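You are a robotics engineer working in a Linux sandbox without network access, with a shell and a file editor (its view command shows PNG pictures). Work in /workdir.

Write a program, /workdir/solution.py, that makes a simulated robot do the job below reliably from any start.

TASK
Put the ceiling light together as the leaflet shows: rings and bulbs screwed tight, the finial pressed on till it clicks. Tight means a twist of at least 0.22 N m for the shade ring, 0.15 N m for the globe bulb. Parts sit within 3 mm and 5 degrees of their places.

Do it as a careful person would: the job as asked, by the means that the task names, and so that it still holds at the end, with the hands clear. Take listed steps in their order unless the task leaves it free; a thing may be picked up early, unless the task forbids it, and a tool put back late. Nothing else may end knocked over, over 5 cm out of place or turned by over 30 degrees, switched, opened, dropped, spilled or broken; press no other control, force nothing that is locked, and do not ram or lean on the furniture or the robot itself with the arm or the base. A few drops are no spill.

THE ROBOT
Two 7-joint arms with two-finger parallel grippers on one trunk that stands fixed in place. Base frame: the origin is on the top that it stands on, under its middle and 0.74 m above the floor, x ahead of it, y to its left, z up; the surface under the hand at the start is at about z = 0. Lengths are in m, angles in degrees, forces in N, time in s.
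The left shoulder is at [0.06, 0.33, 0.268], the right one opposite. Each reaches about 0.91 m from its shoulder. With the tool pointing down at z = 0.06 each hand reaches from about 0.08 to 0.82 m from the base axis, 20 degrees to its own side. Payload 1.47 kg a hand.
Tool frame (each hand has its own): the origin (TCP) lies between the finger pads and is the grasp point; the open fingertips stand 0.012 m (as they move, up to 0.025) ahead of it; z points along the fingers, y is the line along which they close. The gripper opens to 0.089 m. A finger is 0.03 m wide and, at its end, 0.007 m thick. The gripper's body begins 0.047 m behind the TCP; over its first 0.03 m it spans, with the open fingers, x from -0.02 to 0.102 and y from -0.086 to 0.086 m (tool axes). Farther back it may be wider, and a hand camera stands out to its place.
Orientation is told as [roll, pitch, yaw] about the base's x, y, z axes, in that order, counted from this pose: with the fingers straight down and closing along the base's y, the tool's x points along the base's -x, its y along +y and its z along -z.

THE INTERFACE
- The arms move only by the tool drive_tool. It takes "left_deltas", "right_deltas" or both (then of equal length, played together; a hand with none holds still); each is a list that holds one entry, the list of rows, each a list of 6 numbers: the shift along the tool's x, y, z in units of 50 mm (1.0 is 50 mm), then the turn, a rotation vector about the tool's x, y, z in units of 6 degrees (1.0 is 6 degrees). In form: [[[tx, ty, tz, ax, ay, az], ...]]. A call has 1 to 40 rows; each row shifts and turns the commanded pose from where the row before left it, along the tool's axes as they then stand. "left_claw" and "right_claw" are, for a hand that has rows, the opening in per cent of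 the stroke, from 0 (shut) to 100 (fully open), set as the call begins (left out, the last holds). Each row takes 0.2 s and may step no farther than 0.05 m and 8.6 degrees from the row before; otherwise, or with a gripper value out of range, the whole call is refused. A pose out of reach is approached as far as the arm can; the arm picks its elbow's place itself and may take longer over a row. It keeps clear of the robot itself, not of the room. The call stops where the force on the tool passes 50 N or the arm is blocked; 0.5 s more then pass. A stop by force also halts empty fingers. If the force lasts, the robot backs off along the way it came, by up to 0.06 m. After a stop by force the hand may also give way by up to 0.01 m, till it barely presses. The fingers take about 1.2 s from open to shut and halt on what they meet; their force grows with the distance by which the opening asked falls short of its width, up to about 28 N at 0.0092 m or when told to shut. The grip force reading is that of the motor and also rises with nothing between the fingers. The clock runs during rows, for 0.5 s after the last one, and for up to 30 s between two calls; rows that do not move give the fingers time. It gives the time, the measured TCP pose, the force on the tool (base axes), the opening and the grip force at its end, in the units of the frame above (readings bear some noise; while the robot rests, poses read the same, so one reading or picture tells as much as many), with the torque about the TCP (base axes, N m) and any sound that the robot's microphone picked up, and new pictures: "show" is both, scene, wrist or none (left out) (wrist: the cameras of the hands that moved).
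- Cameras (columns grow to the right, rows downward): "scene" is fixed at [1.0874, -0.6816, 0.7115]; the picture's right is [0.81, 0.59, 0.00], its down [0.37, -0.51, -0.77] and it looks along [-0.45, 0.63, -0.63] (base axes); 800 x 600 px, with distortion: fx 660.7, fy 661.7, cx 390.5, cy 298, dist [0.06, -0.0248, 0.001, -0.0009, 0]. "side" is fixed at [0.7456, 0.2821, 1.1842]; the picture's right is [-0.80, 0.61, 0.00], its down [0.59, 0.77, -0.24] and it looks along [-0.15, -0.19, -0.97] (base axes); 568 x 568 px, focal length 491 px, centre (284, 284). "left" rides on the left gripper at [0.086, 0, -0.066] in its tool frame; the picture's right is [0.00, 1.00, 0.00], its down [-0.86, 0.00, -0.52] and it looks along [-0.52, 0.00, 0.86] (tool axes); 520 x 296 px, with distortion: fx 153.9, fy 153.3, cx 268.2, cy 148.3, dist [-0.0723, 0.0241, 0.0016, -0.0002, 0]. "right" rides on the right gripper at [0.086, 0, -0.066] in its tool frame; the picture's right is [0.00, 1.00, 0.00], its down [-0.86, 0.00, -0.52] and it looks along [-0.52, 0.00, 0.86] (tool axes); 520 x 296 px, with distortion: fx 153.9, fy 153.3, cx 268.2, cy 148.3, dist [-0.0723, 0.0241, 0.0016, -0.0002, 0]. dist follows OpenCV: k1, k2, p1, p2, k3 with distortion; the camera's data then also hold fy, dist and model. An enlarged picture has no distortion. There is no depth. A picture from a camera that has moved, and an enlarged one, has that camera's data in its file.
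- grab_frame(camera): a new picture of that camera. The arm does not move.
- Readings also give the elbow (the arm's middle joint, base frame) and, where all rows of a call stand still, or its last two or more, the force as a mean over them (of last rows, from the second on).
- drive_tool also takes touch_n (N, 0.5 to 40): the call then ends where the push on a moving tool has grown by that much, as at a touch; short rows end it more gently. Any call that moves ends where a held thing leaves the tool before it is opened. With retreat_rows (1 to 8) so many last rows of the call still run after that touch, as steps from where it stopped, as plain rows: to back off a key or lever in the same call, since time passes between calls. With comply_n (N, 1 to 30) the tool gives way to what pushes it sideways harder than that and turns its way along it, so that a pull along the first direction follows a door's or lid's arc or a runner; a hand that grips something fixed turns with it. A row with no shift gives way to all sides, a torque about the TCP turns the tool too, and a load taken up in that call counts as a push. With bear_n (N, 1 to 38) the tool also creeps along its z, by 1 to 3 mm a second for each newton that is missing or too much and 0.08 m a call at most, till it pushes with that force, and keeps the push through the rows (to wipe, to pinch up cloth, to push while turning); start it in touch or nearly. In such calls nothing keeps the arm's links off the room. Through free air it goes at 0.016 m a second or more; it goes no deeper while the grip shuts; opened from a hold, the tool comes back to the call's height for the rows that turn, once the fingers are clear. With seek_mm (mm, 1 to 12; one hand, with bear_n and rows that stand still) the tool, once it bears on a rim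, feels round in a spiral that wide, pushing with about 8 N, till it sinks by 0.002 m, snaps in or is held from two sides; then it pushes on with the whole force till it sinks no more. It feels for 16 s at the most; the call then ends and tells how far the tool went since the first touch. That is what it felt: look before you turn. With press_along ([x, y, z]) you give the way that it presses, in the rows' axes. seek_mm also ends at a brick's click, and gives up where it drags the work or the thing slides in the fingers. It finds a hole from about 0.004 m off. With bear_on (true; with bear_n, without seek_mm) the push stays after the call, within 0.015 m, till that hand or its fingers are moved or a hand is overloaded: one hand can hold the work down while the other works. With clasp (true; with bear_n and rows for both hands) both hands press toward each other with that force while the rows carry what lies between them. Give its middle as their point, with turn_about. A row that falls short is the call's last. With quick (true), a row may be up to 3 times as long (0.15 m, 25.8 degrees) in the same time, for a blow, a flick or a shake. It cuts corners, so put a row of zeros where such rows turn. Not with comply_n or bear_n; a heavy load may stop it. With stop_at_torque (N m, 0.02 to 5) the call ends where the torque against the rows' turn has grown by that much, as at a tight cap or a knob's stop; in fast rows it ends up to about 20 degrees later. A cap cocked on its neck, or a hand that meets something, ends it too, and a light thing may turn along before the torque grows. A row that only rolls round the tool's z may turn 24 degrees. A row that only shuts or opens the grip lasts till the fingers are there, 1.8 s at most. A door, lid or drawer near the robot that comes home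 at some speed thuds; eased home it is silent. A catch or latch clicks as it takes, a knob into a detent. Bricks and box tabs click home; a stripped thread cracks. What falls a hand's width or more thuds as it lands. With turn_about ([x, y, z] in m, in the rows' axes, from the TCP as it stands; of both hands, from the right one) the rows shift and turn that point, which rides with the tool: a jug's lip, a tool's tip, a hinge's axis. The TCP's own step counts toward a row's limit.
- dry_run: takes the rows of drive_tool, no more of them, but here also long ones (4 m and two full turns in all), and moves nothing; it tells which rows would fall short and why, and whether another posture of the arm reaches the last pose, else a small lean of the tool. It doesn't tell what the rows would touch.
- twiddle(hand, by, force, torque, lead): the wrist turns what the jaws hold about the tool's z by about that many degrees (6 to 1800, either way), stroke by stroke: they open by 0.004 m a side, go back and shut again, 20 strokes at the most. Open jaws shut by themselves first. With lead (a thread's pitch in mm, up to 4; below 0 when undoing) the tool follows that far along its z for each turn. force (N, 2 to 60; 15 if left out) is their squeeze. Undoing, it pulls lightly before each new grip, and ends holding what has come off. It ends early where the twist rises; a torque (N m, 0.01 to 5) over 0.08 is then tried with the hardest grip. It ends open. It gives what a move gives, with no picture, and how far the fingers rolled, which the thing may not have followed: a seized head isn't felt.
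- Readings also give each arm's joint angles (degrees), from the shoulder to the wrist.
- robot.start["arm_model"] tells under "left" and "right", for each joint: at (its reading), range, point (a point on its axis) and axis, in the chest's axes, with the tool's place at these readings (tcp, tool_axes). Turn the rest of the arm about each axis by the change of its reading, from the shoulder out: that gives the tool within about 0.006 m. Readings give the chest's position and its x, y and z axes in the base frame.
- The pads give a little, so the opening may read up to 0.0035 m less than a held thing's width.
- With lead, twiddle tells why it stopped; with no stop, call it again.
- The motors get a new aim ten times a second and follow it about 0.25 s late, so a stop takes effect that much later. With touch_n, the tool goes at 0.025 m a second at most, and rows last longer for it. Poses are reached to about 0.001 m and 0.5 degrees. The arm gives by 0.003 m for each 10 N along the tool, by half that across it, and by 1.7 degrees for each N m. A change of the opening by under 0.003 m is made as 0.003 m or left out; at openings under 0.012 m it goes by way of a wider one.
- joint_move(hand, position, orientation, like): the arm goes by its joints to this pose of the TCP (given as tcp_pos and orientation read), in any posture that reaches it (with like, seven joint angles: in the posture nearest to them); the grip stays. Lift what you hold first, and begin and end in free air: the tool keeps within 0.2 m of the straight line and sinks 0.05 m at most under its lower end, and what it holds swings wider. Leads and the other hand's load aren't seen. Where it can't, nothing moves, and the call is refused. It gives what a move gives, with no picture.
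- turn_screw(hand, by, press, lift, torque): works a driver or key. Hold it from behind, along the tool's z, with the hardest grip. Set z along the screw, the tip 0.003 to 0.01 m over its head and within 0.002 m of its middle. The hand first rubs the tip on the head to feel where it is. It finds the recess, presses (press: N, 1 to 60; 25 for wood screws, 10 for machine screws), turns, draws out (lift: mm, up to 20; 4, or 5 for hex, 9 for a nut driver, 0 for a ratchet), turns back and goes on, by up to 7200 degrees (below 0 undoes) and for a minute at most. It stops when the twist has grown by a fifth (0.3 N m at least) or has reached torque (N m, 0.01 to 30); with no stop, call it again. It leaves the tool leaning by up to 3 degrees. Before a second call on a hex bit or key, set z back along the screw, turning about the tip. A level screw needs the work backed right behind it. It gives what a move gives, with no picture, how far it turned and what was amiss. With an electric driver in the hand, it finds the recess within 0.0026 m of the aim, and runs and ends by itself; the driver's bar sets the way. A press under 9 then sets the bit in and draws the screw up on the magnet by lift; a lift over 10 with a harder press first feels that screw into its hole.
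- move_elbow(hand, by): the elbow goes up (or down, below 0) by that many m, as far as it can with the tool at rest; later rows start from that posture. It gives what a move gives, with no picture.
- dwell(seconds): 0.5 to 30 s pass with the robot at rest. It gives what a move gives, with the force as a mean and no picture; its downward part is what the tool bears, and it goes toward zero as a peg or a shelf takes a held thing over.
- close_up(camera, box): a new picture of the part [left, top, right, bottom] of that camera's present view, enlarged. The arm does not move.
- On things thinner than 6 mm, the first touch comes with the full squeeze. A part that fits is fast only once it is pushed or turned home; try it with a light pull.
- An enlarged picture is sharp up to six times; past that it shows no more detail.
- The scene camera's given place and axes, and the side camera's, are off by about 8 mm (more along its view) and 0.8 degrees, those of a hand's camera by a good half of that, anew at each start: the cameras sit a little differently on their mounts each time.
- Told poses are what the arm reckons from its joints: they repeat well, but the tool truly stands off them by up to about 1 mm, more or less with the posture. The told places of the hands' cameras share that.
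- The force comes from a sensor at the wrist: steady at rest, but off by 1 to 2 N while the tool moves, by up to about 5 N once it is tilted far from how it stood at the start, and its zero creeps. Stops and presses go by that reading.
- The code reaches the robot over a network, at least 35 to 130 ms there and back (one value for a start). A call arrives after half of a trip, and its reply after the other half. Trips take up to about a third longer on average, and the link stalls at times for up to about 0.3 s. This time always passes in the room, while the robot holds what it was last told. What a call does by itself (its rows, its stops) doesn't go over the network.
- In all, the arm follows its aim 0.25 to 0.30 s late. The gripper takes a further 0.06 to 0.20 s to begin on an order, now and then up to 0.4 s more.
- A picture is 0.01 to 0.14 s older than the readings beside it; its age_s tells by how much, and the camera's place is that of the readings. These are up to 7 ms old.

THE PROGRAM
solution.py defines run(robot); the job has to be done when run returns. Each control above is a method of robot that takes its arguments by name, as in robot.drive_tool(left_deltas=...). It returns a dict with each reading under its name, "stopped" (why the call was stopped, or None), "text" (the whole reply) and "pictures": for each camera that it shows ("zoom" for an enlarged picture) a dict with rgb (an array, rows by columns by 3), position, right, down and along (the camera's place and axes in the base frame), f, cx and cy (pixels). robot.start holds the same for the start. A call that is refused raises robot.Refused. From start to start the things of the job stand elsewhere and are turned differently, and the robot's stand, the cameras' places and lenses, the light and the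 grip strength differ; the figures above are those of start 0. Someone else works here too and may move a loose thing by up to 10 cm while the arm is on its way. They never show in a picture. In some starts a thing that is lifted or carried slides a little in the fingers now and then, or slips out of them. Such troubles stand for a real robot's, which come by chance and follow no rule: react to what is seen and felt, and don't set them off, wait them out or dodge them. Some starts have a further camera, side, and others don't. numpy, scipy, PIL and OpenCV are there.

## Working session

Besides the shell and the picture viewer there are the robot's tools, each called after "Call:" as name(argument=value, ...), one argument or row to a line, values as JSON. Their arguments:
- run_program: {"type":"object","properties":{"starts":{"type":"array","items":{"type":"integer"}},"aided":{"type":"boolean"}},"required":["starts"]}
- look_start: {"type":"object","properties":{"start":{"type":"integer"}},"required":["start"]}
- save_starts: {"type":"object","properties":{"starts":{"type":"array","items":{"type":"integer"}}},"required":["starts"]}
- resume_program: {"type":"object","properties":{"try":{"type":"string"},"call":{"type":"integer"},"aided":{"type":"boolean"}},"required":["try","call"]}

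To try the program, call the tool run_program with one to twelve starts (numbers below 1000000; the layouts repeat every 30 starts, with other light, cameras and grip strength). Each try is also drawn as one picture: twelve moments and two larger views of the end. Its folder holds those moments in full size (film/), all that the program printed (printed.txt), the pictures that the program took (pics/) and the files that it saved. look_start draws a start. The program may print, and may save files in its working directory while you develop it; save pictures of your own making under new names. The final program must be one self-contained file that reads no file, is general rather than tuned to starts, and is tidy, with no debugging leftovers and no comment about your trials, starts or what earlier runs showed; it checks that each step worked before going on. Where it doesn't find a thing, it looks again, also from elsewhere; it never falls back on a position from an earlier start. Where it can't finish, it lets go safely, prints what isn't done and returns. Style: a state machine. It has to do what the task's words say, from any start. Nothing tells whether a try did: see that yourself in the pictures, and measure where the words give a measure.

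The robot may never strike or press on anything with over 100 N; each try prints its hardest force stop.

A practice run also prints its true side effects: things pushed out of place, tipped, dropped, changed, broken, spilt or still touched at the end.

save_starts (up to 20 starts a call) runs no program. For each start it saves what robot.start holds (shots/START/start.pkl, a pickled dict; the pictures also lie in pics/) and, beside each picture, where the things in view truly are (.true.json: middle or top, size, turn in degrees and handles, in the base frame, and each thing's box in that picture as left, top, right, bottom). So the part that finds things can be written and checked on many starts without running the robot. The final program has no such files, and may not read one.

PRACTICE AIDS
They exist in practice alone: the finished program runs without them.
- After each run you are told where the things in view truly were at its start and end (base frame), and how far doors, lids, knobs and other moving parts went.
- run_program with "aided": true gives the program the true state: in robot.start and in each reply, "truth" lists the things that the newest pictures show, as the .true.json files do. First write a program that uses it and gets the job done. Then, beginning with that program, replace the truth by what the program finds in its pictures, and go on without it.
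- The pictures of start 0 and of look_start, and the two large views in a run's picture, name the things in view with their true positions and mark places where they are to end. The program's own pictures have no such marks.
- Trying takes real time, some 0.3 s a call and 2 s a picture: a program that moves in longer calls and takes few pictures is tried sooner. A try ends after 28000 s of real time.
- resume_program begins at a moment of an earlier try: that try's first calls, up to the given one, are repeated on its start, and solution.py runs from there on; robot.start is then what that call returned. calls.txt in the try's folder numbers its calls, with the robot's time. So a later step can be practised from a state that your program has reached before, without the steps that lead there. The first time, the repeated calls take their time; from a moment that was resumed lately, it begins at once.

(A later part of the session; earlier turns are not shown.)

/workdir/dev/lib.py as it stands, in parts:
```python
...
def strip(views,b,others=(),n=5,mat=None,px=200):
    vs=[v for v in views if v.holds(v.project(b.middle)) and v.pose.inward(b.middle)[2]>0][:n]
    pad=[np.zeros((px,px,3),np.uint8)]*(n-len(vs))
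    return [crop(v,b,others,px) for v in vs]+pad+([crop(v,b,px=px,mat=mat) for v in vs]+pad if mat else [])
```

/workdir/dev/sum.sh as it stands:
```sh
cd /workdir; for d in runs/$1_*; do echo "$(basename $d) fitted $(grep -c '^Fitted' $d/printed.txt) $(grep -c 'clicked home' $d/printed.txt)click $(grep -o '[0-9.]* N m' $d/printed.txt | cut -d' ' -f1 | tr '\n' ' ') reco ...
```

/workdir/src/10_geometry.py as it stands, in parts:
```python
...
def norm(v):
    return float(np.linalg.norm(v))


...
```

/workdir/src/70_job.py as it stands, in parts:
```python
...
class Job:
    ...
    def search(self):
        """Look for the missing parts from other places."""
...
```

Call:
run_program(
  starts=[164,168,172,173],
  aided=true,
)

```text
start 164: the program ran to its end; ended at 989 s after 612 calls; force stops 0; side effects: none; picture: runs/042_start164/film.png
truly, at the start (base frame, m): socket sleeve middle [0.718, -0.213, 0.029], turned -70.0 degrees; enamel shade middle [0.671, -0.402, 0.028], turned -180.0 degrees; socket sleeve middle [0.627, -0.207, 0.029], turned 44.0 degrees; enamel shade middle [0.399, -0.348, 0.028], turned 73.0 degrees; socket sleeve middle [0.506, -0.185, 0.029], turned 90.0 degrees; enamel shade middle [0.478, 0.415, 0.028], turned 178.0 degrees; stem tube middle [0.425, -0.185, 0.053], turned 90.0 degrees; shade ring middle [0.4, 0.267, 0.02], turned -16.0 degrees; shade ring middle [0.648, 0.504, 0.008], turned -175.0 degrees; shade ring middle [0.674, 0.334, 0.02], turned -136.0 degrees; globe bulb middle [0.619, 0.212, 0.031], turned -172.0 degrees; globe bulb middle [0.565, 0.235, 0.05], turned 90.0 degrees; globe bulb middle [0.509, 0.302, 0.031], turned 47.0 degrees; finial middle [0.68, 0.412, 0.029], turned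 90.0 degrees; light leaflet middle [0.231, -0.022, 0.133], turned 85.0 degrees; lamp canopy middle [0.55, 0.03, 0.068], turned 90.0 degrees
truly, at the end (base frame, m): socket sleeve middle [0.595, -0.052, 0.049], turned -71.0 degrees; enamel shade middle [0.457, 0.032, 0.081], turned -62.0 degrees; socket sleeve middle [0.456, 0.031, 0.049], turned 103.0 degrees; enamel shade middle [0.595, -0.052, 0.081], turned 28.0 degrees; socket sleeve middle [0.599, 0.11, 0.049], turned 119.0 degrees; enamel shade middle [0.6, 0.11, 0.081], turned 176.0 degrees; stem tube middle [0.55, 0.029, 0.073], turned 52.0 degrees; shade ring middle [0.456, 0.032, 0.077], turned 155.0 degrees; shade ring middle [0.595, -0.053, 0.077], turned -5.0 degrees; shade ring middle [0.599, 0.11, 0.077], turned -70.0 degrees; globe bulb middle [0.456, 0.032, 0.109], turned 170.0 degrees; globe bulb middle [0.599, 0.11, 0.109], turned -73.0 degrees; globe bulb middle [0.595, -0.053, 0.109], turned -33.0 degrees; finial middle [0.55, 0.03, 0.131], turned 74.0 degrees; drop cloth middle [0.222, 0.59, 0.025], its own corners [[0.142, 0.687, 0.007], [0.19, 0.593, 0.001], [0.141, 0.512, 0.04], [0.304, 0.586, 0.003]], 16% lying open

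start 168: the program ran to its end; ended at 976 s after 593 calls; force stops 0; side effects: none; picture: runs/042_start168/film.png
truly, at the start (base frame, m): socket sleeve middle [0.717, -0.185, 0.029], turned -75.0 degrees; enamel shade middle [0.669, -0.329, 0.028], turned -35.0 degrees; socket sleeve middle [0.634, -0.167, 0.029], turned -27.0 degrees; enamel shade middle [0.42, -0.344, 0.028], turned -141.0 degrees; socket sleeve middle [0.506, -0.185, 0.029], turned 90.0 degrees; enamel shade middle [0.378, 0.374, 0.026], turned -87.0 degrees; stem tube middle [0.425, -0.185, 0.053], turned 90.0 degrees; shade ring middle [0.595, 0.325, 0.02], turned 90.0 degrees; shade ring middle [0.61, 0.465, 0.02], turned -7.0 degrees; shade ring middle [0.68, 0.325, 0.02], turned 90.0 degrees; globe bulb middle [0.665, 0.235, 0.05], turned 90.0 degrees; globe bulb middle [0.499, 0.271, 0.031], turned 74.0 degrees; globe bulb middle [0.404, 0.233, 0.03], turned 101.0 degrees; finial middle [0.697, 0.426, 0.023], turned 68.0 degrees; drop cloth middle [0.222, 0.59, 0.025], its own corners [[0.142, 0.687, 0.007], [0.19, 0.593, 0.001], [0.141, 0.512, 0.04], [0.304, 0.586, 0.003]], 16% lying open; lamp canopy middle [0.55, 0.03, 0.068], turned 90.0 degrees
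truly, at the end (base frame, m): socket sleeve middle [0.6, 0.109, 0.049], turned -78.0 degrees; enamel shade middle [0.456, 0.033, 0.081], turned 66.0 degrees; socket sleeve middle [0.457, 0.033, 0.049], turned 15.0 degrees; enamel shade middle [0.595, -0.053, 0.081], turned 130.0 degrees; socket sleeve middle [0.594, -0.054, 0.049], turned 73.0 degrees; enamel shade middle [0.599, 0.108, 0.081], turned -14.0 degrees; stem tube middle [0.551, 0.029, 0.073], turned 65.0 degrees; shade ring middle [0.594, -0.054, 0.077], turned -176.0 degrees; shade ring middle [0.6, 0.108, 0.077], turned 17.0 degrees; shade ring middle [0.456, 0.033, 0.077], turned -99.0 degrees; globe bulb middle [0.456, 0.033, 0.109], turned -39.0 degrees; globe bulb middle [0.6, 0.108, 0.109], turned 114.0 degrees; globe bulb middle [0.594, -0.054, 0.109], turned 100.0 degrees; finial middle [0.55, 0.029, 0.131], turned 67.0 degrees; drop cloth middle [0.222, 0.59, 0.025], its own corners [[0.142, 0.687, 0.007], [0.19, 0.593, 0.001], [0.141, 0.512, 0.04], [0.304, 0.586, 0.003]], 16% lying open

start 172: the program ran to its end; ended at 927 s after 589 calls; force stops 0; side effects: none; picture: runs/042_start172/film.png
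truly, at the start (base frame, m): socket sleeve middle [0.666, -0.213, 0.029], turned -41.0 degrees; enamel shade middle [0.587, -0.459, 0.028], turned -70.0 degrees; socket sleeve middle [0.588, -0.235, 0.029], turned 90.0 degrees; enamel shade middle [0.4, -0.427, 0.028], turned -164.0 degrees; socket sleeve middle [0.698, -0.302, 0.029], turned 98.0 degrees; enamel shade middle [0.425, 0.343, 0.028], turned 179.0 degrees; stem tube middle [0.425, -0.235, 0.053], turned 90.0 degrees; shade ring middle [0.595, 0.275, 0.02], turned 90.0 degrees; shade ring middle [0.61, 0.389, 0.02], turned -139.0 degrees; shade ring middle [0.68, 0.275, 0.02], turned 90.0 degrees; globe bulb middle [0.665, 0.185, 0.05], turned 90.0 degrees; globe bulb middle [0.565, 0.185, 0.05], turned 90.0 degrees; globe bulb middle [0.506, 0.177, 0.031], turned 31.0 degrees; finial middle [0.679, 0.329, 0.023], turned -133.0 degrees; light leaflet middle [0.252, 0.005, 0.133], turned 91.0 degrees; lamp canopy middle [0.55, -0.02, 0.068], turned 90.0 degrees
truly, at the end (base frame, m): socket sleeve middle [0.457, -0.014, 0.049], turned -30.0 degrees; enamel shade middle [0.457, -0.015, 0.081], turned -93.0 degrees; socket sleeve middle [0.592, -0.104, 0.049], turned 116.0 degrees; enamel shade middle [0.593, -0.104, 0.081], turned 160.0 degrees; socket sleeve middle [0.602, 0.059, 0.049], turned 154.0 degrees; enamel shade middle [0.601, 0.058, 0.081], turned 174.0 degrees; stem tube middle [0.55, -0.019, 0.073], turned 70.0 degrees; shade ring middle [0.456, -0.014, 0.077], turned -110.0 degrees; shade ring middle [0.601, 0.059, 0.077], turned -90.0 degrees; shade ring middle [0.592, -0.104, 0.077], turned -98.0 degrees; globe bulb middle [0.456, -0.014, 0.109], turned -82.0 degrees; globe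 bulb middle [0.601, 0.059, 0.109], turned 156.0 degrees; globe bulb middle [0.592, -0.104, 0.109], turned -172.0 degrees; finial middle [0.55, -0.02, 0.131], turned 62.0 degrees; drop cloth middle [0.222, 0.54, 0.025], its own corners [[0.142, 0.637, 0.007], [0.19, 0.543, 0.001], [0.141, 0.462, 0.04], [0.304, 0.536, 0.003]], 16% lying open

start 173: the program ran to its end; ended at 995 s after 573 calls; force stops 0; side effects: none; picture: runs/042_start173/film.png
truly, at the start (base frame, m): socket sleeve middle [0.64, -0.124, 0.029], turned -161.0 degrees; enamel shade middle [0.622, -0.325, 0.028], turned 119.0 degrees; socket sleeve middle [0.538, -0.135, 0.029], turned 90.0 degrees; enamel shade middle [0.391, -0.329, 0.028], turned 62.0 degrees; socket sleeve middle [0.456, -0.135, 0.029], turned 90.0 degrees; enamel shade middle [0.346, 0.419, 0.028], turned 127.0 degrees; stem tube middle [0.375, -0.135, 0.053], turned 90.0 degrees; shade ring middle [0.545, 0.375, 0.02], turned 90.0 degrees; shade ring middle [0.502, 0.465, 0.02], turned 25.0 degrees; shade ring middle [0.63, 0.375, 0.02], turned 90.0 degrees; globe bulb middle [0.615, 0.285, 0.05], turned 90.0 degrees; globe bulb middle [0.515, 0.285, 0.05], turned 90.0 degrees; globe bulb middle [0.415, 0.285, 0.05], turned 90.0 degrees; finial middle [0.623, 0.433, 0.023], turned -47.0 degrees; light leaflet middle [0.17, -0.016, 0.133], turned 92.0 degrees; drop cloth middle [0.172, 0.64, 0.025], its own corners [[0.092, 0.737, 0.007], [0.14, 0.643, 0.001], [0.091, 0.562, 0.04], [0.254, 0.636, 0.003]], 16% lying open
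truly, at the end (base frame, m): socket sleeve middle [0.407, 0.081, 0.049], turned -102.0 degrees; enamel shade middle [0.408, 0.081, 0.081], turned -122.0 degrees; socket sleeve middle [0.548, -0.003, 0.049], turned 88.0 degrees; enamel shade middle [0.548, -0.003, 0.081], turned 14.0 degrees; socket sleeve middle [0.549, 0.159, 0.049], turned 89.0 degrees; enamel shade middle [0.55, 0.16, 0.081], turned -129.0 degrees; stem tube middle [0.502, 0.079, 0.073], turned 55.0 degrees; shade ring middle [0.408, 0.081, 0.077], turned -86.0 degrees; shade ring middle [0.55, 0.16, 0.077], turned 61.0 degrees; shade ring middle [0.547, -0.003, 0.077], turned 126.0 degrees; globe bulb middle [0.408, 0.081, 0.109], turned 157.0 degrees; globe bulb middle [0.55, 0.16, 0.109], turned 141.0 degrees; globe bulb middle [0.547, -0.003, 0.109], turned -54.0 degrees; finial middle [0.502, 0.079, 0.131], turned 112.0 degrees
```

```bash
cd /workdir; sh dev/sum.sh 042; grep -h SETBACK runs/042_*/printed.txt; for s in 164 168 172 173; do echo $s; awk '/PICK stem/{f=1} /PICK finial/{f=0} f' runs/042_start$s/printed.txt | grep "load\|SETB" | cut -c1-150; done; grep -h "   load" runs/042_*/printed.txt | python -c "
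import sys,re,numpy as np
for l in sys.stdin:
    m=re.search(r'err \[(.*?)\]',l)
    if m and np.linalg.norm([float(x) for x in m[1].split()])>3: print(l.strip())
"
```

```text
042_start164 fitted 14 1click 0.41 0.41 0.55 0.24 0.24 0.24  recov 0 The light is put together.
042_start168 fitted 14 1click 0.41 0.47 0.47 0.24 0.24 0.24  recov 0 The light is put together.
042_start172 fitted 14 1click 0.40 0.41 0.42 0.24 0.23 0.24  recov 0 The light is put together.
042_start173 fitted 14 1click 0.42 0.54 0.40 0.23 0.23 0.23  recov 0 The light is put together.
164
   load [-1.5 -0.3 12.8] slant 1.1 w 0.0171 at [ 425.1 -183.1  212. ] err [ 0.1  1.9 -0. ] tilt 1.1/0 sup 0.91
   load [-0.7 -0.2 11.7] slant 0.7 w 0.0168 at [550.2  30.5 186.5] err [0.2 0.5 0.5] tilt 0.6/1 sup 0.42
168
   load [-1.3  0.4 14.5] slant 0.4 w 0.0181 at [ 424.6 -187.1  210.3] err [-1.4 -1.1 -1.7] tilt 0.4/0 sup 0.89
   load [ 1.8  0.3 12.4] slant 1.7 w 0.0181 at [551.8  29.9 186.9] err [ 0.8 -0.1  0.9] tilt 2.3/1 sup 0.45
172
   load [-0.4 -1.4 11.9] slant 1.1 w 0.018 at [ 423.  -236.1  211.8] err [-1.  -1.1 -0.2] tilt 1.1/1 sup 0.91
   load [-0.1 -0.9 11.9] slant 0.6 w 0.018 at [550.5 -20.3 185.3] err [-0.5 -0.3  0.3] tilt 0.6/1 sup 0.51
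173
   load [-0.7  0.3 12.8] slant 0.8 w 0.0172 at [ 374.1 -133.7  211.6] err [-0.9  1.3  0.6] tilt 1.0/0 sup 0.92
   load [ 2.1  0.1 11.8] slant 1.6 w 0.0172 at [500.9  76.5 186. ] err [-0.1 -1.5  1. ] tilt 2.3/1 sup 0.41
load [-9.   0.3 20.3] slant 53.4 w 0.0216 at [675.3 329.3 180.2] err [-2.7  1.3 -0.8] tilt 93.2/93 sup 0.74
load [-5.4 -1.6 18.6] slant 54.3 w 0.0216 at [548.3 -15.8 158. ] err [-0.7  4.2 -1. ] tilt 1.2/0 sup 0.31
load [ 1.2  0.4 14.2] slant 59.0 w 0.0445 at [ 590.  -102.7  149.5] err [-4.  -0.7 -0.5] tilt 0.6/0 sup 0.15
load [-8.8  0.7 20.8] slant 55.2 w 0.0215 at [624.6 431.  181. ] err [ 2.6 -2.  -1. ] tilt 95.2/93 sup 0.79
load [-0.4 63.  28.1] slant 14.8 w 0.0059 at [545.9 158.3 127. ] err [ 0.9 -2.7  1. ] tilt 2.1/1 sup 0.47
load [ 0.1  1.1 10.7] slant 1.2 w 0.0526 at [547.8 159.9 120.3] err [ 1.8 -2.1  1.3] tilt 0.9/1 sup 0.61
load [-0.8  1.  10.6] slant 0.7 w 0.0526 at [547.2  -4.9 119.3] err [ 2.2 -1.9  1.3] tilt 0.6/1 sup 0.63
```

```bash
cd /workdir; cat src/10_geometry.py src/20_shapes.py; sed -n 1,149p src/30_vision.py
```

```text
"""Puts the ceiling light together in the leaflet's order: sleeves, stem tube, finial, shades, rings, bulbs.

The lamp and the parts are found by fitting their shapes to the pictures. A state machine (Job, at the end)
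takes one part after the other, sets it onto its post, fastens it by feel and looks whether it sits right.
"""
import collections
import enum
import functools
import itertools

import cv2
import numpy as np
from scipy.linalg import block_diag
from scipy.ndimage import gaussian_filter1d
from scipy.spatial import cKDTree
from scipy.spatial.transform import Rotation

MM = 0.001
UP = np.array([0.0, 0.0, 1.0])


class Setback(Exception):
    """A step did not go as it should."""


# ---------------------------------------------------------------- geometry

def unit(v):
    v = np.asarray(v, float)
    return v / (np.linalg.norm(v, axis=-1, keepdims=True) + 1e-12)


def norm(v):
    return float(np.linalg.norm(v))


def turn(rotvec):
    return cv2.Rodrigues(np.asarray(rotvec, float))[0]


def spin(axis, degrees):
    return turn(unit(axis) * np.radians(degrees))


def rotvec_of(matrix):
    return Rotation.from_matrix(matrix).as_rotvec()


def angle_between(a, b):
    return float(np.degrees(np.arccos(np.clip(unit(a) @ unit(b), -1, 1))))


def aligning(a, b):
    """The smallest rotation that takes direction a to direction b."""
    axis = np.cross(unit(a), unit(b))
    if norm(axis) < 1e-9:
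        axis = np.cross(a, [0.6, 0.8, 0.0])
    return spin(axis, angle_between(a, b))


def heading(degrees, rise=0.0):
    a, b = np.radians([degrees, rise])
    return np.array([np.cos(a) * np.cos(b), np.sin(a) * np.cos(b), np.sin(b)])


def bearing_of(direction):
    return float(np.degrees(np.arctan2(direction[1], direction[0])))


def circle(radius, step):
    """Angles of points that lie about one step apart on a circle."""
    count = max(8, int(2 * np.pi * radius / step))
    return np.arange(count) * (2 * np.pi / count)


def cylindrical(radius, angles, height):
    return np.stack(np.broadcast_arrays(radius * np.cos(angles), radius * np.sin(angles), height), -1)


class Pose:
    """A rigid frame: position p and axes R (as columns)."""

    def __init__(self, p=(0, 0, 0), R=np.eye(3)):
        self.p, self.R = np.array(p, float), np.array(R, float)

    def __mul__(self, other):
        return Pose(self.p + self.R @ other.p, self.R @ other.R)

    def inverse(self):
        return Pose(-self.R.T @ self.p, self.R.T)

    def outward(self, points):
        return np.asarray(points, float) @ self.R.T + self.p

    def inward(self, points):
        return (np.asarray(points, float) - self.p) @ self.R

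    def shifted(self, by):
        return Pose(self.p + by, self.R)

    def at_height(self, z):
        return Pose([self.p[0], self.p[1], z], self.R)

    def turned(self, rotation, about):
        return Pose(about + rotation @ (self.p - about), rotation @ self.R)

    def toward(self, other, share):
        swing = rotvec_of(self.R.T @ other.R)
        return Pose(self.p + share * (other.p - self.p), self.R @ turn(share * swing))

    def degrees_to(self, other):
        return float(np.degrees(norm(rotvec_of(self.R.T @ other.R))))

    @property
    def axis(self):
        return self.R[:, 2]


# ---------------------------------------------------------------- shapes

TABLE, BOARD, BLACK, BRASS, WHITE, STEEL, GREEN, COPPER, WOOD, ROBOT, LIT_BLACK, LIT_BRASS, DIM_WHITE = range(13)
PLAIN = np.array([*range(LIT_BLACK), BLACK, BRASS, WHITE])


class Lathe:
    """A shape of revolution: rows of radius (mm), height (mm) and the material up to the next row.

    The outline runs outward along the foot, up the outside and back inward."""

    def __init__(self, outline):
        rows = np.array(outline, float)
        self.r, self.h = rows[:, 0] * MM, rows[:, 1] * MM
        self.material = rows[:-1, 2].astype(int)
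        self.dr, self.dh = np.diff(self.r), np.diff(self.h)
        self.radius, self.height = self.r.max(), self.h.max()
        self.reach = np.hypot(self.r, self.h - self.height / 2).max()

    def beyond(self, points):
        """How far points, counted from the middle, lie outside the shape's bounds in each direction."""
        return np.stack([np.hypot(points[:, 0], points[:, 1]) - self.radius, abs(points[:, 2]) - self.height / 2], 1)

    def contour(self, eye, step):
        """Points and tangents of the edges that an eye may see."""
        off_axis, bearing = np.hypot(eye[0], eye[1]) + 1e-9, np.arctan2(eye[1], eye[0])
        level = self.dh * self.r[:-1] + self.dr * (eye[2] - self.h[:-1])
        points, tangents = [], []
        for k, (r, h, dr, dh) in enumerate(zip(self.r, self.h, self.dr, self.dh)):
            if r > 0:
                a = circle(r, step)
                before, after = (self.dh[j] * off_axis * np.cos(a) > level[j] for j in (k - 1, k))
                a = bearing + a[(before != after) | (after & (self.material[k] != self.material[k - 1]))]
                points.append(cylindrical(r, a, h))
                tangents.append(cylindrical(1.0, a + np.pi / 2, 0.0))
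            if abs(level[k]) < abs(dh) * off_axis:
                count = int(np.hypot(dr, dh) / step + 0.5)
                share = (np.arange(count) + 0.5) / max(count, 1)
                for a in bearing + np.array([-1, 1]) * np.arccos(level[k] / (dh * off_axis)):
                    points.append(cylindrical(r + share * dr, a, h + share * dh))
                    tangents.append(unit(cylindrical(dr, np.full(count, a), dh)))
        return np.concatenate(points), np.concatenate(tangents)

    def cast(self, eye, rays):
        """Distance to the first surface along each ray, and its material."""
        r, h, dr = self.r[:-1], self.h[:-1], self.dr
        dh = np.where(self.dh == 0, 1e-5, self.dh)
        x, y, z = rays[:, :1], rays[:, 1:2], rays[:, 2:]
        k = dh * r + dr * (eye[2] - h)
        a = dh ** 2 * (x * x + y * y) - (dr * z) ** 2
        b = dh ** 2 * (x * eye[0] + y * eye[1]) - k * dr * z
        c = dh ** 2 * (eye[0] ** 2 + eye[1] ** 2) - k * k
        with np.errstate(all="ignore"):
            root = np.sqrt(b * b - a * c)
            t = np.stack([(-b - root) / a, (-b + root) / a])
            share = (eye[2] + t * z - h) / dh
            t = np.where((share >= 0) & (share <= 1) & (t > 0), t, np.inf).min(0)
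        return t.min(1), self.material[t.argmin(1)]

    @functools.cache
    def skin(self, step):
        """Points all over the surface, with their normals and materials."""
        points, normals, materials = [], [], []
        for r, h, dr, dh, material in zip(self.r, self.h, self.dr, self.dh, self.material):
            count = int(np.hypot(dr, dh) / step + 0.8)
            for share in np.arange(count) / max(count, 1):
                a = circle(r + share * dr, step)
                points.append(cylindrical(r + share * dr, a, h + share * dh))
                normals.append(unit(cylindrical(dh, a, -dr)))
                materials.append(np.full(len(a), PLAIN[material]))
        return np.concatenate(points), np.concatenate(normals), np.concatenate(materials)


class Block:
    """A box of one material; its size is in mm."""

    def __init__(self, size, material):
        self.half, self.material = np.array(size, float) * MM / 2, material
        self.height, self.reach = 2 * self.half[2], norm(self.half)

    def beyond(self, points):
        return abs(points) - self.half

    def _ticks(self, axis, step):
        return np.linspace(-1, 1, int(2 * self.half[axis] / step) + 2)

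    def contour(self, eye, step):
        eye = eye - self.half * UP
        points, tangents = [], []
        for axis, first, second in itertools.product(range(3), (-1, 1), (-1, 1)):
            corner, way = np.roll([0, first, second], axis), np.eye(3)[axis]
            if (corner * eye > self.half).sum() == 1:
                ticks = self._ticks(axis, step)[1:-1, None]
                points.append((corner + ticks * way + UP) * self.half)
                tangents.append(np.ones_like(ticks) * way)
        return np.concatenate(points), np.concatenate(tangents)

    def cast(self, eye, rays):
        eye = eye - self.half * UP
        with np.errstate(all="ignore"):
            t = np.stack([(-self.half - eye) / rays, (self.half - eye) / rays])
        enter, leave = t.min(0).max(1), t.max(0).min(1)
        return np.where((enter < leave) & (enter > 0), enter, np.inf), self.material

    @functools.cache
    def skin(self, step):
        points, normals = [], []
        for axis, side in itertools.product(range(3), (-1, 1)):
            face = np.array(list(itertools.product(
                *([side] if k == axis else self._ticks(k, step) for k in range(3)))))
            points.append((face + UP) * self.half)
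            normals.append(np.tile(side * np.eye(3)[axis], (len(face), 1)))
        points = np.concatenate(points)
        return points, np.concatenate(normals), np.full(len(points), self.material)


class Body:
    """A shape at a pose; the pose's origin is the middle of its foot."""

    def __init__(self, shape, pose):
        self.shape, self.pose = shape, pose
        self.middle = self.point(shape.height / 2)

    def point(self, height):
        return self.pose.p + height * self.pose.axis

    @property
    def tilt(self):
        return angle_between(self.pose.axis, UP)

    @property
    def ground(self):
        """The point under its middle at the level on which it rests."""
        return np.append(self.middle[:2], self.skin(0.003)[:, 2].min())

    def skin(self, step):
        return self.pose.outward(self.shape.skin(step)[0])

    def within(self, frame):
        """This body, whose pose is told in that frame, in the frame's outer coordinates."""
        return Body(self.shape, frame * self.pose)

    def nudged(self, shift, swing):
        return Body(self.shape, self.pose.turned(turn(swing), self.middle).shifted(shift))

    def cast(self, eye, rays):
        """Which rays pass near, and for those the distance to the surface and its material."""
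        way = self.middle - eye
        near = np.flatnonzero(way @ way - np.maximum(rays @ way, 0) ** 2 < self.shape.reach ** 2)
        if not len(near):
            return near, np.empty(0), TABLE
        return (near, *self.shape.cast(self.pose.inward(eye), rays[near] @ self.pose.R))


def first_hits(eye, rays, bodies):
    """For each ray the distance to the nearest surface, its material and its body's index."""
    distance = np.full(len(rays), np.inf)
    material, owner = np.full(len(rays), TABLE), np.full(len(rays), -1)
    for index, body in enumerate(bodies):
        near, far, kind = body.cast(eye, rays)
        if len(near):
            front = far < distance[near]
            hit = near[front]
            distance[hit], material[hit], owner[hit] = far[front], np.broadcast_to(kind, far.shape)[front], index
    return distance, material, owner


def solid(material, *outline):
    return [(r, h, material) for r, h in outline]


def pipe(bore, outside, height, bevel, material, top):
    inner, outer = bore / 2, outside / 2
    return (solid(material, (inner + bevel, 0), (outer - 0.4, 0), (outer, 0.4))
            + solid(top, (outer, height - 0.4), (outer - 0.4, height), (inner + bevel, height))
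            + solid(material, (inner, height - bevel), (inner, bevel), (inner + bevel, 0)))


# ---------------------------------------------------------------- pictures

# For each material under white light: log brightness, log red/blue and log green/red, then their spreads.
TONES, TONE_SPREADS = np.split(np.array([
    [4.85, 0.42, -0.09, 0.22, 0.07, 0.03],  # TABLE
    [4.42, 0.33, -0.07, 0.25, 0.07, 0.03],  # BOARD
    [3.46, 0.03, -0.02, 0.45, 0.14, 0.07],  # BLACK
    [4.00, 1.35, -0.33, 0.60, 0.28, 0.09],  # BRASS
    [5.20, 0.07, 0.01, 0.22, 0.13, 0.06],  # WHITE
    [4.40, 0.08, -0.03, 0.38, 0.10, 0.05],  # STEEL
    [3.80, -0.15, 0.52, 0.40, 0.20, 0.18],  # GREEN
    [4.30, 0.80, -0.34, 0.28, 0.09, 0.04],  # COPPER
    [4.42, 0.59, -0.18, 0.30, 0.10, 0.05],  # WOOD
    [3.60, 0.05, -0.02, 0.40, 0.10, 0.05],  # ROBOT
    [3.98, 0.01, -0.02, 0.45, 0.14, 0.07],  # LIT_BLACK
    [4.70, 1.15, -0.28, 0.60, 0.28, 0.09],  # LIT_BRASS
    [4.75, -0.03, 0.07, 0.22, 0.13, 0.06],  # DIM_WHITE
], np.float32), 2, axis=1)
EDGE_SCALE = np.array([0.75, 0.2, 0.12])


def tone_of(rgb):
    red, green, blue = np.moveaxis(rgb + np.float32(6), -1, 0)
    return np.log(np.stack([(red + green + blue) / 3, red / blue, green / red], -1))


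def colour_of(tone):
    shares = np.exp(np.stack([0 * tone[..., 0], tone[..., 2], -tone[..., 1]], -1))
    return np.exp(tone[..., :1]) * shares / shares.mean(-1, keepdims=True) - 6


def camera_pose(picture):
    axes = np.array([picture["right"], picture["down"], picture["along"]]).T
    return Pose(picture["position"], Rotation.from_matrix(axes).as_matrix())


class Camera:
    """A camera's lens, with what has been learnt about its mount and its colour cast."""

    def __init__(self, name, picture):
        self.name = name
        self.size = np.array(picture["rgb"].shape[1::-1])
        self.matrix = np.array([[picture["f"], 0, picture["cx"]],
                                [0, picture.get("fy", picture["f"]), picture["cy"]], [0, 0, 1]], float)
        self.distortion = np.array(picture.get("dist", np.zeros(5)), float)
        self.mount_error = Pose()
        self.mount_spread = np.array([4, 4, 7, 9, 9, 9]) * (1.5e-3 if name == "scene" else 1e-3)
        self.gain = np.ones(3, np.float32)


class View:
    """One picture without distortion; blinds are the robot's own bodies as they stood in it."""

    def __init__(self, camera, picture, blinds):
        self.camera, self.told = camera, camera_pose(picture)
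        self.raw = np.ascontiguousarray(picture["rgb"], np.uint8)
        self.f, self.centre = float(picture["f"]), np.array([picture["cx"], picture["cy"]], float) - 0.5
        self.size = np.array(self.raw.shape[1::-1])
        self.slack = 0.002
        self.blinds = [body for body in blinds if self.may_show(body)]

    @property
    def pose(self):
        return self.told * self.camera.mount_error

    def project(self, points):
        local = self.pose.inward(points)
        return self.f * local[..., :2] / np.maximum(local[..., 2:], 1e-3) + self.centre

    def rays(self, pixels):
        flat = (np.asarray(pixels, float) - self.centre) / self.f
        return unit(np.concatenate([flat, np.ones_like(flat[..., :1])], -1)) @ self.pose.R.T

    def holds(self, pixels, margin=0):
        return ((pixels >= margin) & (pixels <= self.size - 1 - margin)).all(-1)

    def scale_at(self, point):
        """Pixels per metre."""
        return self.f / max(self.pose.inward(point)[2], 0.02)

    def may_show(self, body):
        x, y, z = self.pose.inward(body.middle)
        slopes = np.concatenate([self.centre, self.size - self.centre]) / self.f
        return bool(((np.array([-x, -y, x, y]) - slopes * z) / np.hypot(1, slopes) < body.shape.reach).all())

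    def colours(self, pixels):
        grid = np.asarray(pixels, np.float32).reshape(len(pixels), -1, 2)
        found = cv2.remap(self.raw, grid, None, cv2.INTER_LINEAR, borderMode=cv2.BORDER_REPLICATE)
        return found.reshape(pixels.shape[:-1] + (3,)) * self.camera.gain

    def grid(self, stride):
        return np.stack(np.meshgrid(*(np.arange(0, n, stride) for n in self.size)), -1).astype(float)

    def expected(self, pixels, bodies):
        """What each pixel should show: the distance, the material and the body's index."""
        hits = first_hits(self.pose.p, self.rays(pixels.reshape(-1, 2)), list(bodies) + self.blinds)
        return [found.reshape(pixels.shape[:-1]) for found in hits]


class Edges:
    """The colour edges of one body in one view, sought within reach (m) of where they should be."""

    def __init__(self, view, body, others, reach):
        self.view, self.scale = view, view.scale_at(body.middle)
        local, tangent = body.shape.contour(body.pose.inward(view.pose.p),
                                            max(2.5 / self.scale, body.shape.reach / 25))
        pixels = view.project(body.pose.outward(local))
        run = unit(view.project(body.pose.outward(local + 1e-4 * tangent)) - pixels)
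        normal = run[:, ::-1] * [1, -1]
        sides = np.array([-1.0, 1.0, -3.0, 3.0])[:, None, None]
        _, material, owner = view.expected(pixels + sides * normal, [body] + others)
        contrast = (TONES[material[1]] - TONES[material[0]]) / EDGE_SCALE
        black_on_black = (PLAIN[material[:2]] == BLACK).all(0) & (owner[0] != owner[1])
        keep = (view.holds(pixels, 3) & (owner[:2] == 0).any(0) & (material != ROBOT).all(0)
                & (np.linalg.norm(contrast, axis=1) > 0.6) & ~black_on_black)
        self.local, self.normal = local[keep], normal[keep]
        self.found, self.strength = pixels[keep], np.zeros(keep.sum())
        if keep.any():
            self._search(run[keep], contrast[keep], int(np.clip(reach * self.scale, 3, 70)))

    def _search(self, run, contrast, reach, blur=1.3):
        offsets = np.arange(-reach - 5, reach + 6)
        grid = (self.found[:, None, None] + offsets[:, None, None] * self.normal[:, None, None]
                + np.array([-1.5, -0.5, 0.5, 1.5])[:, None] * run[:, None, None])
        colour = self.view.colours(grid).mean(2)
        share = np.einsum("nkc,nc->nk", tone_of(colour) / EDGE_SCALE, contrast / (contrast ** 2).sum(1)[:, None])
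        rise = gaussian_filter1d(share, blur, axis=1, order=1, mode="nearest") * blur * 3.2
        peaks = (rise >= np.roll(rise, 1, 1)) & (rise > np.roll(rise, -1, 1)) & (abs(offsets) <= reach)
        merit = peaks * np.minimum(rise, 0.9) * (1 - 0.45 * abs(offsets) / reach)
        best, rows = np.clip(merit.argmax(1), 5, len(offsets) - 6), np.arange(len(colour))
        self.strength = (peaks * rise)[rows, best]
        window = colour[rows[:, None], best[:, None] + np.arange(-5, 6)]
        jump = window[:, 7:9].mean(1) - window[:, 2:4].mean(1)
        jump -= 0.6 * jump.mean(1, keepdims=True)
        slope = gaussian_filter1d(np.einsum("nkc,nc->nk", window, jump), 0.9, axis=1, order=1, mode="nearest")
        top = 3 + slope[:, 3:8].argmax(1)
        left, middle, right = (slope[rows, top + k] for k in (-1, 0, 1))
        fine = np.clip(0.5 * (right - left) / np.maximum(2 * middle - left - right, 1e-6), -0.5, 0.5)
        self.found = self.found + (offsets[best] + top - 5 + fine)[:, None] * self.normal

    def misses(self, pose):
        """With the body at this pose, how many pixels each edge lies from the edge that was found."""
        return ((self.view.project(pose.outward(self.local)) - self.found) * self.normal).sum(1)


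Fit = collections.namedtuple("Fit", "numbers bodies shifts support edges")


def fit_edges(build, spread, views, others, reaches, first=0.0):
```

```bash
cd /workdir; sed -n 243,277p src/30_vision.py; cat src/35_world.py src/40_kinematics.py
```

```text
        spill = np.multiply(*clue.lookup(shifts[seen, None] + around, np.bincount(materials[chosen]).argmax()))
        gain = likeness - 0.3 - halo * spill.mean(1, keepdims=True)
        total[seen] += (facing * telling * gain).mean(1) / 0.35
    return total


def ground_grid(low, high, step):
    return np.stack(np.meshgrid(*(np.arange(a, b, step) for a, b in zip(low, high)), 0.0), -1).reshape(-1, 3)


def laid_on(places, bodies):
    """The places, raised onto whatever lies uppermost there."""
    eye = places.mean(0) + 30 * UP
    rays = unit(places - eye)
    return places + np.outer(np.maximum(eye[2] + first_hits(eye, rays, bodies)[0] * rays[:, 2], 0), UP)


def placed_near(point, postures, clues):
    """A body's postures, best first, each where the colours near this point suit it best."""
    near = point + postures[0].shape.reach * ground_grid((-0.8, -0.8), (0.85, 0.85), 0.1)
    scores = np.stack([evidence(body, near, clues, 120, halo=0) for body in postures])
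    return [postures[k].within(Pose(near[scores[k].argmax()])) for k in np.argsort(-scores.max(1))]


def likely_spots(postures, places, clues):
    """Yields, best first, spots where the colours suit a body: each as its postures there."""
    rough = np.max([evidence(body, places, clues, 8) for body in postures[:2]], axis=0)
    places = places[np.argsort(-rough)[:2000]]
    scores = np.max([evidence(body, places, clues) for body in postures[::2]], axis=0)
    while scores.max() > 0.15:
        best = places[scores.argmax()]
        yield placed_near(best, postures, clues)
        scores[np.linalg.norm((places - best)[:, :2], axis=1) < postures[0].shape.reach] = -1


# ---------------------------------------------------------------- what is known of the bench

WORK_AREA = np.array([[0.2, -0.68], [0.8, 0.68]])
SHARED_AREA = np.array([[0.35, -0.3], [0.7, 0.3]])


def balance_colours(views, on_board):
    """Set each camera's colour cast by the pixels that on_board(view, pixels) picks."""
    for camera in {view.camera for view in views}:
        colours = np.concatenate([view.colours(view.grid(8))[on_board(view, view.grid(8))]
                                  for view in views if view.camera is camera])
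        if len(colours) > 50:
            camera.gain = camera.gain * np.float32(colour_of(TONES[BOARD]) / np.median(colours, axis=0))


def overlap(body, other):
    """The share of a body that lies within another, round one of its own material."""
    if not (isinstance(other.shape, Lathe) and np.isin(PLAIN[body.shape.material], PLAIN[other.shape.material]).all()):
        return 0.0
    x, y, z = other.pose.inward(body.skin(0.005)).T
    return np.mean((np.hypot(x, y) < other.shape.radius + MM) & (z > -MM) & (z < other.shape.height + MM))


class World:
    """The lamp's frame, the things that stay put, the loose parts and the parts fitted so far.

    misfits are the posts whose thread didn't catch the part that is being fitted, and phantoms the
    parts that seemed to lie somewhere but couldn't be had there."""

    def __init__(self):
        self.frame = self.board = Pose()
        self.fixtures, self.leaflet, self.loose, self.phantoms = [], [], [], []
        self.fitted, self.misfits = {}, set()

    def lamp(self, frame):
        """The canopy and the parts that sit on it without play."""
        screwed = [body for body in self.fitted.values() if body.shape.pitch]
        return [body.within(frame) for body in [DISH, ROD] + SOCKETS + screwed]

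    def surroundings(self):
        slipped_on = [body.within(self.frame) for body in self.fitted.values() if not body.shape.pitch]
        return self.fixtures + self.leaflet + self.loose + slipped_on

    def bodies(self, without=None):
        return [body for body in self.lamp(self.frame) + self.surroundings() if body is not without]

    def open_posts(self, kind):
        return [post for post in kind.posts if (kind, post) not in self.fitted]

    def loose_parts(self, kind):
        return [body for body in self.loose if body.shape is kind]

    def missing(self, kind):
        return len(self.open_posts(kind)) - len(self.loose_parts(kind))

    def headroom(self, points, margin=0.0):
        """How far the lowest of these points stands over the table or the board, widened by margin."""
        on_board = (abs(self.board.inward(points)[:, :2]) < WORK_BOARD.shape.half[:2] + margin).all(1)
        return float((points[:, 2] - on_board * WORK_BOARD.shape.height).min())

    def _set_lamp(self, frame):
        self.frame = frame
        self.fixtures = [body.within(frame) for body in [WORK_BOARD] + CLEATS + HOLDERS]
        self.board = self.fixtures[0].pose

    def _shows_board(self, view, pixels):
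        return view.expected(pixels, self.bodies())[1] == BOARD

    def _place_lamp(self, views, on_board):
        """Put the canopy where the colours suit it best. Tells whether they suit it well."""
        balance_colours(views, on_board)
        clues = [Clues(view, []) for view in views]
        places = ground_grid(*SHARED_AREA, 0.012) + WORK_BOARD.shape.height * UP
        copper = evidence(DISH, places, clues, 40)
        kept, turns = np.argsort(-copper)[:60], [Pose(R=spin(UP, angle)) for angle in range(-60, 60, 6)]
        black = np.array([np.mean([evidence(socket.within(turned), places[kept], clues) for socket in SOCKETS], 0)
                          for turned in turns])
        k, place = np.unravel_index((black + copper[kept]).argmax(), black.shape)
        self._set_lamp(turns[k].shifted(places[kept[place]]))
        return black[k, place] + copper[kept[place]] > 0.3

    def spot_lamp(self, views):
        """Find the canopy roughly, at first with a mere guess at where the board lies. Tells whether it shows."""
        def central(view, pixels):
            rays = view.rays(pixels)
            ground = view.pose.p + rays * view.pose.p[2] / np.maximum(-rays[..., 2:], 1e-3)
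            return (abs(ground[..., :2] - SHARED_AREA.mean(0)) < [0.15, 0.4]).all(-1)

        self._place_lamp(views, central)
        return self._place_lamp(views, self._shows_board)

    def calibrate(self, near, far):
        """Measure the canopy's place, and with it how the cameras sit and tint. Tells whether that worked."""
        views = near + [far]
        cameras = list(dict.fromkeys(view.camera for view in views))

        def build(x):
            for camera, error in zip(cameras, x[3:].reshape(-1, 6)):
                camera.mount_error = Pose(error[:3], turn(error[3:]))
            return self.lamp(self.frame * Pose([x[0], x[1], 0], spin(UP, x[2])))

        self._place_lamp(near, self._shows_board)
        balance_colours(views, self._shows_board)
        spread = np.concatenate([[0.012, 0.012, 5]] + [camera.mount_spread for camera in cameras])
        # The far view can be off by more than the edges are sought, so its camera is tried at several aims.
        swings = [np.zeros(3)] + [0.025 * heading(bearing) for bearing in range(0, 360, 60)]
        fit = max((fit_edges(build, spread, views, self.fixtures, (25, 15, 10, 6, 4, 2, 1, 1),
                             np.pad(swing, (len(spread) - 3, 0))) for swing in swings), key=lambda fit: fit.support)
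        self._set_lamp(build(fit.numbers)[0].pose)
        return fit.support > 0.6

    def find_leaflet(self, views):
        clues = [Clues(view, self.lamp(self.frame) + self.fixtures) for view in views]
        places = ground_grid((0.15, -0.3), (0.45, 0.3), 0.012)
        guesses = [LEAFLET.within(Pose(R=spin(UP, angle))) for angle in range(-30, 31, 5)]
        scores = np.array([evidence(guess, places, clues, 200, halo=0) for guess in guesses])
        k, place = np.unravel_index(scores.argmax(), scores.shape)
        guess = guesses[k].within(Pose(places[place]))
        slides = np.outer(np.linspace(-0.16, 0.16, 9), guess.pose.R[:, 1])
        self.measure_leaflet([guess.within(Pose(slide)) for slide in slides], views)

    def measure_leaflet(self, guesses, views):
        others = [body for body in self.bodies() if body not in self.leaflet]
        fit = max((fit_edges(lambda x: [guess.nudged([x[0], x[1], 0], x[2] * UP)], [0.02, 0.02, 0.1], views,
                             others, (40, 30, 20, 12, 6, 4)) for guess in guesses), key=lambda fit: fit.support)
        if fit.support > 0.4:
            self.leaflet = fit.bodies

    def register(self, views, others=()):
        """Measure the lamp as the first view sees it, and shift the other views to agree. Tells whether it shows."""
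        start = self.frame.at_height(WORK_BOARD.shape.height)
        for view in views:
            view.slack = 1e-5 if view.camera is views[0].camera else 0.002
        fit = fit_edges(lambda x: self.lamp(start * Pose(x[:3], spin(UP, x[3]))), [0.002, 0.002, 0.0003, 2],
                        views, self.surroundings() + list(others), (6, 3, 1.5, 1))
        if fit.support > 0.33:
            self.frame = fit.bodies[0].pose
            for view, shift in zip(views, fit.shifts):
                view.told, view.slack = view.told.shifted(-shift), view.slack / 8
        return fit.support > 0.33

    def _settle(self, guess, views, others, reaches, swing):
        """A part as the views show it, resting on the bench if it is near it, and that fit."""
        found, fit = refine(guess, views, others, reaches, (0.006, 0.006, 0.002), swing)
        # By the board's edge a part may rest on either level.
        gaps = {round(self.headroom(found.skin(0.003), margin), 4) for margin in (-0.006, 0.0)}
        rests = [found.within(Pose(-gap * UP)) for gap in gaps if gap < 0.005 and fit.support > 0.2]
        found, fit = max((refine(rest, views, others, (4, 2, 1), (0.004, 0.004, 1e-5), swing) for rest in rests),
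                         key=lambda entry: entry[1].support, default=(found, fit))
        if found.shape.two_ended and found.tilt > 120:
            found = found.nudged(0.0, np.pi * found.pose.R[:, 0])
        return found, fit

    def measure(self, body, views, reaches=(8, 4, 2, 1)):
        """Measure a part. It is taken to stand plumb or to lie flat, unless another tilt fits clearly better."""
        kind, others, post = body.shape, self.bodies(without=body), self.post_under(body)
        tilt = min((0, kind.lying), key=lambda tilt: abs(tilt - body.tilt))
        level = Body(kind, body.pose.turned(aligning(body.pose.axis, heading(bearing_of(body.pose.axis), 90 - tilt)),
                                            body.point(kind.waist)))
        found = [self._settle(level.within(Pose(lift * UP)), views, others, reaches[-3:], (1e-5, 1e-5, 0.25))
                 for lift in ((0, 0.005, -0.005) if post else (0,))]
        best = max(found, key=lambda entry: entry[1].support)
        if post and kind is not SHADE:
            return best
        free = self._settle(body, views, others, reaches, 0.25)
        return free if free[1].support > best[1].support + 0.1 else best

    def _best_of(self, guesses, views):
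        """Of several guesses at one part, the one that fits best, measured."""
        rough = sorted((refine(guess, views, self.bodies(), (6, 3, 1.5), swing=0.08) for guess in guesses),
                       key=lambda found: -found[1].support)
        return max((self.measure(body, views, (5, 3, 1.5)) for body, _ in rough[:2]),
                   key=lambda found: found[1].support + 0.08 * (found[0].tilt < 10 and found[0].shape.two_ended))

    def discover(self, kind, views):
        """Look all over these views for parts of a kind that aren't accounted for."""
        if not self.missing(kind):
            return
        clues = [Clues(view, self.bodies()) for view in views]
        level = [body for body in self.bodies() if body.shape in (WORK_BOARD.shape, DISH.shape, SHADE)]
        places = laid_on(ground_grid(*WORK_AREA, max(0.005, kind.radius / 6)), level)
        for body in self.loose:
            if body.shape is not SHADE:
                places = places[np.linalg.norm((places - body.middle)[:, :2], axis=1) > body.shape.radius + 0.005]
        on_posts = [[kind.at_home(post).within(self.frame.shifted(kind.thread / 2 * UP))]
                    for post in self.open_posts(kind)]
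        spots = itertools.islice(likely_spots(kind.postures, places, clues), self.missing(kind) + 6)
        doubtful = []
        for guesses in itertools.chain(spots, on_posts):
            guesses = [guess for guess in guesses if not self._is_known(guess)]
            if not guesses:
                continue
            body, fit = self._best_of(guesses, views)
            credence = fit.support * fit.edges / (fit.edges + 25)
            if credence > 0.52:
                self._admit(body)
                for clue in clues:
                    clue.account_for(self.bodies())
            elif credence > 0.36:
                doubtful.append((credence, body))
            if not self.missing(kind):
                break
        for _, body in sorted(doubtful, key=lambda entry: -entry[0]):
            self._admit(body)

    def _is_known(self, body):
        return any(other.shape is body.shape and norm(other.middle - body.middle) < body.shape.radius
                   for other in self.loose + self.phantoms)

    def _admit(self, body):
        apart = max(overlap(body, other) for other in self.bodies()) < 0.3
        if apart and self.missing(body.shape) and not self._is_known(body):
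            self.loose.append(body)

    def disbelieve(self, parts):
        self.loose = [body for body in self.loose if body not in parts]
        self.phantoms += parts

    def follow(self, part, views):
        """Measure a loose part anew. Gives it as it lies now, or None if it has left its place."""
        self.loose.remove(part)
        found = [self.measure(part, views)]
        if part.shape is FINIAL or found[0][1].support < 0.6:
            postures, clues = part.shape.postures, [Clues(view, self.bodies()) for view in views]
            found.append(self._best_of([posture.within(Pose(part.ground)) for posture in postures], views))
            found.append(self._best_of(placed_near(part.ground, postures, clues), views))
        body, fit = max(found, key=lambda entry: entry[1].support + 0.03 * (entry is found[0]))
        if fit.support < 0.35:
            self.disbelieve([part])
            return None
        self.loose.append(body)
        return body

    def review(self, parts, views):
        """Drop those of these loose parts that the views show to be gone, and seek them again."""
        for part in parts:
            found, fit = self.measure(part, views)
            shifted = fit.support > 0.5 and norm(found.middle - part.middle) > 0.008
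            if fit.edges > 60 and (shifted or fit.support < 0.25):
                self.loose.remove(part)
                self.discover(part.shape, views)

    def post_under(self, part):
        """The post that a loose part has been set onto, if any."""
        for post in self.open_posts(part.shape):
            x, y, z = (self.frame * post.pose).inward(part.pose.p)
            if np.hypot(x, y) < 0.007 and part.shape.home - 0.005 < z < post.shape.height - 0.005 and part.tilt < 30:
                return post
        return None

    def posts_for(self, part):
        """The posts on which a part may yet be fitted."""
        posts = [post for post in self.open_posts(part.shape) if post not in self.misfits]
        under = self.post_under(part)
        return [under] if under in posts else posts

    def note_fitted(self, kind, post):
        self.fitted[kind, post] = kind.at_home(post)
        self.misfits, self.phantoms = set(), []

    def note_misfit(self, kind, post):
        self.misfits.add(post)
        if self.misfits.issuperset(self.open_posts(kind)):
            self.misfits = {post} if len(self.misfits) > 1 else set()


# ---------------------------------------------------------------- the arms

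TOOL_DOWN = np.diag([-1.0, 1.0, -1.0])
FULL_OPENING = 0.089
LIMBS = [Lathe(solid(ROBOT, (0, 0), (radius, 0), (radius, length), (0, length)))
         for radius, length in [(52, 320), (48, 150), (52, 390), (45, 150), (42, 190),
                                (66, 90), (66, 90), (66, 90), (50, 124), (50, 124)]]
ROLL_SHARE = 0.16
LEAST_ELBOW_BEND = 17


def tool_axes(yaw, pitch=0.0, roll=0.0):
    return Rotation.from_euler("xyz", [roll, pitch, yaw], degrees=True).as_matrix() @ TOOL_DOWN


class Kinematics:
    """Joint angles to poses and back, for one arm."""

    def __init__(self, model, chest):
        self.rest = np.array(model["at"], float)
        self.low, self.high = np.array(model["range"], float).T
        self.low[3] = max(self.low[3], LEAST_ELBOW_BEND)
        self.points, self.axes = np.array(model["point"]) + chest, unit(model["axis"])
        self.tool = Pose(np.array(model["tcp"]) + chest,
                         Rotation.from_matrix(np.array(model["tool_axes"]).T).as_matrix())

    def forward(self, joints):
        """The tool's pose, and each joint's point and axis."""
        p, R = np.zeros(3), np.eye(3)
        points, axes = np.empty((7, 3)), np.empty((7, 3))
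        for k, angle in enumerate(np.radians(joints - self.rest)):
            points[k], axes[k] = p + R @ self.points[k], R @ self.axes[k]
            R = R @ turn(self.axes[k] * angle)
            p = points[k] - R @ self.points[k]
        return Pose(p, R) * self.tool, points, axes

    def solve(self, goal, twist=0.0, seed=None, margin=8.0):
        """Joint angles that reach goal with this twist of the upper arm, or None."""
        joints = np.array((20 - twist, 10 - abs(twist) / 9, twist, 110, 0, 60, 0) if seed is None else seed, float)
        free = [0, 1, 3, 4, 5, 6]
        for _ in range(30):
            tool, points, axes = self.forward(joints)
            error = np.concatenate([goal.p - tool.p, 0.3 * cv2.Rodrigues(goal.R @ tool.R.T)[0][:, 0]])
            if norm(error) < 2e-4:
                joints[6] = (joints[6] + 180) % 360 - 180
                inside = (joints > self.low + margin).all() and (joints < self.high - margin).all()
                return joints if inside else None
            jacobian = np.concatenate([np.cross(axes, tool.p - points), 0.3 * axes], 1)[free].T
            step = np.degrees(np.linalg.solve(jacobian.T @ jacobian + 1e-4 * np.eye(6), jacobian.T @ error))
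            joints[free] += step * min(1.0, 35 / abs(step).max())
        return None

    def within_easy_reach(self, point):
        return norm((point - self.points[1])[:2]) < 0.78

    def roll_left(self, joints, way=1):
        """How many degrees the wrist can still roll about the fingers: forward, or back with way -1."""
        return max(self.high[6] - 14 - way * np.sign(self.axes[6] @ self.tool.axis) * joints[6], 0.0)

    def rolled_twists(self, joints):
        """The twists of the upper arm, which takes a share of each roll, at both ends of the wrist's travel."""
        return [joints[2] + ROLL_SHARE * (joints[6] - end) for end in (self.low[6], self.high[6])]

    def limbs(self, joints):
        """The upper arm, the elbow, the forearm, the wrist, the strut beside it and the shoulder's inward bulge."""
        _, (_, shoulder, bend, elbow, wrist, _, _), (_, pivot, _, hinge, fore, knuckle, _) = self.forward(joints)
        back = fore * np.sign(fore @ (elbow - wrist))
        pivot, hinge, knuckle = np.sign(shoulder[1]) * np.array([pivot, hinge, knuckle])
        spans = [(shoulder, bend - shoulder), (elbow - 0.05 * hinge, hinge), (wrist - 0.04 * back, back),
                 (wrist - 0.045 * knuckle, knuckle), (wrist + 0.075 * knuckle, back - 0.3 * knuckle)]
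        spans += [(shoulder + along * unit(bend - shoulder), -pivot) for along in (0, 0.055, 0.11, 0, 0.06)]
        return [Body(shape, Pose(start, aligning(UP, way))) for shape, (start, way) in zip(LIMBS, spans)]


def finger_reach(width):
    """How far the fingertips stand ahead of the TCP at this opening."""
    return np.sqrt(0.055 ** 2 - (width / 2 - 0.009) ** 2) - 0.030


def box(x, y, z, frame=Pose()):
    """A piece of the robot that spans these ranges (mm)."""
    return Body(Block([abs(b - a) for a, b in (x, y, z)], ROBOT),
                frame * Pose(np.array([np.mean(x), np.mean(y), min(z)]) * MM))


@functools.cache
def hand_boxes(width):
    """The hand with its camera, in the tool's frame."""
    tip, half = finger_reach(width) / MM, width / MM / 2
    knuckle = 62 + 0.54 * half
    fingers = [box((-15, 15), (side * half, side * (half + thick)), (tip - back, tip - front))
               for side in (-1, 1) for thick, front, back in ((7, 0, 22), (12, 22, 52), (27, 44, 66))]
    return fingers + [
        box((-20, 20), (-knuckle, knuckle), (-80, -50)),
        box((-37, 37), (-50, 50), (-150, -70)),
        box((-60, -33), (-20, 20), (-130, -80)),
        box((-50, 50), (-50, 50), (-260, -150)),
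        box((37, 100), (-10, 10), (-140, -90)),
        box((-15, 15), (-15, 15), (-30, 0), Pose([0.086, 0, -0.066], spin([0, 1, 0], -31.2)))]


@functools.cache
def hand_points(width):
    """The hand's corners, and points all over the fingertips."""
    return np.unique(np.concatenate([piece.skin(0.004 if piece.middle[2] > -0.005 else 1.0)
                                     for piece in hand_boxes(width)]), axis=0)
```

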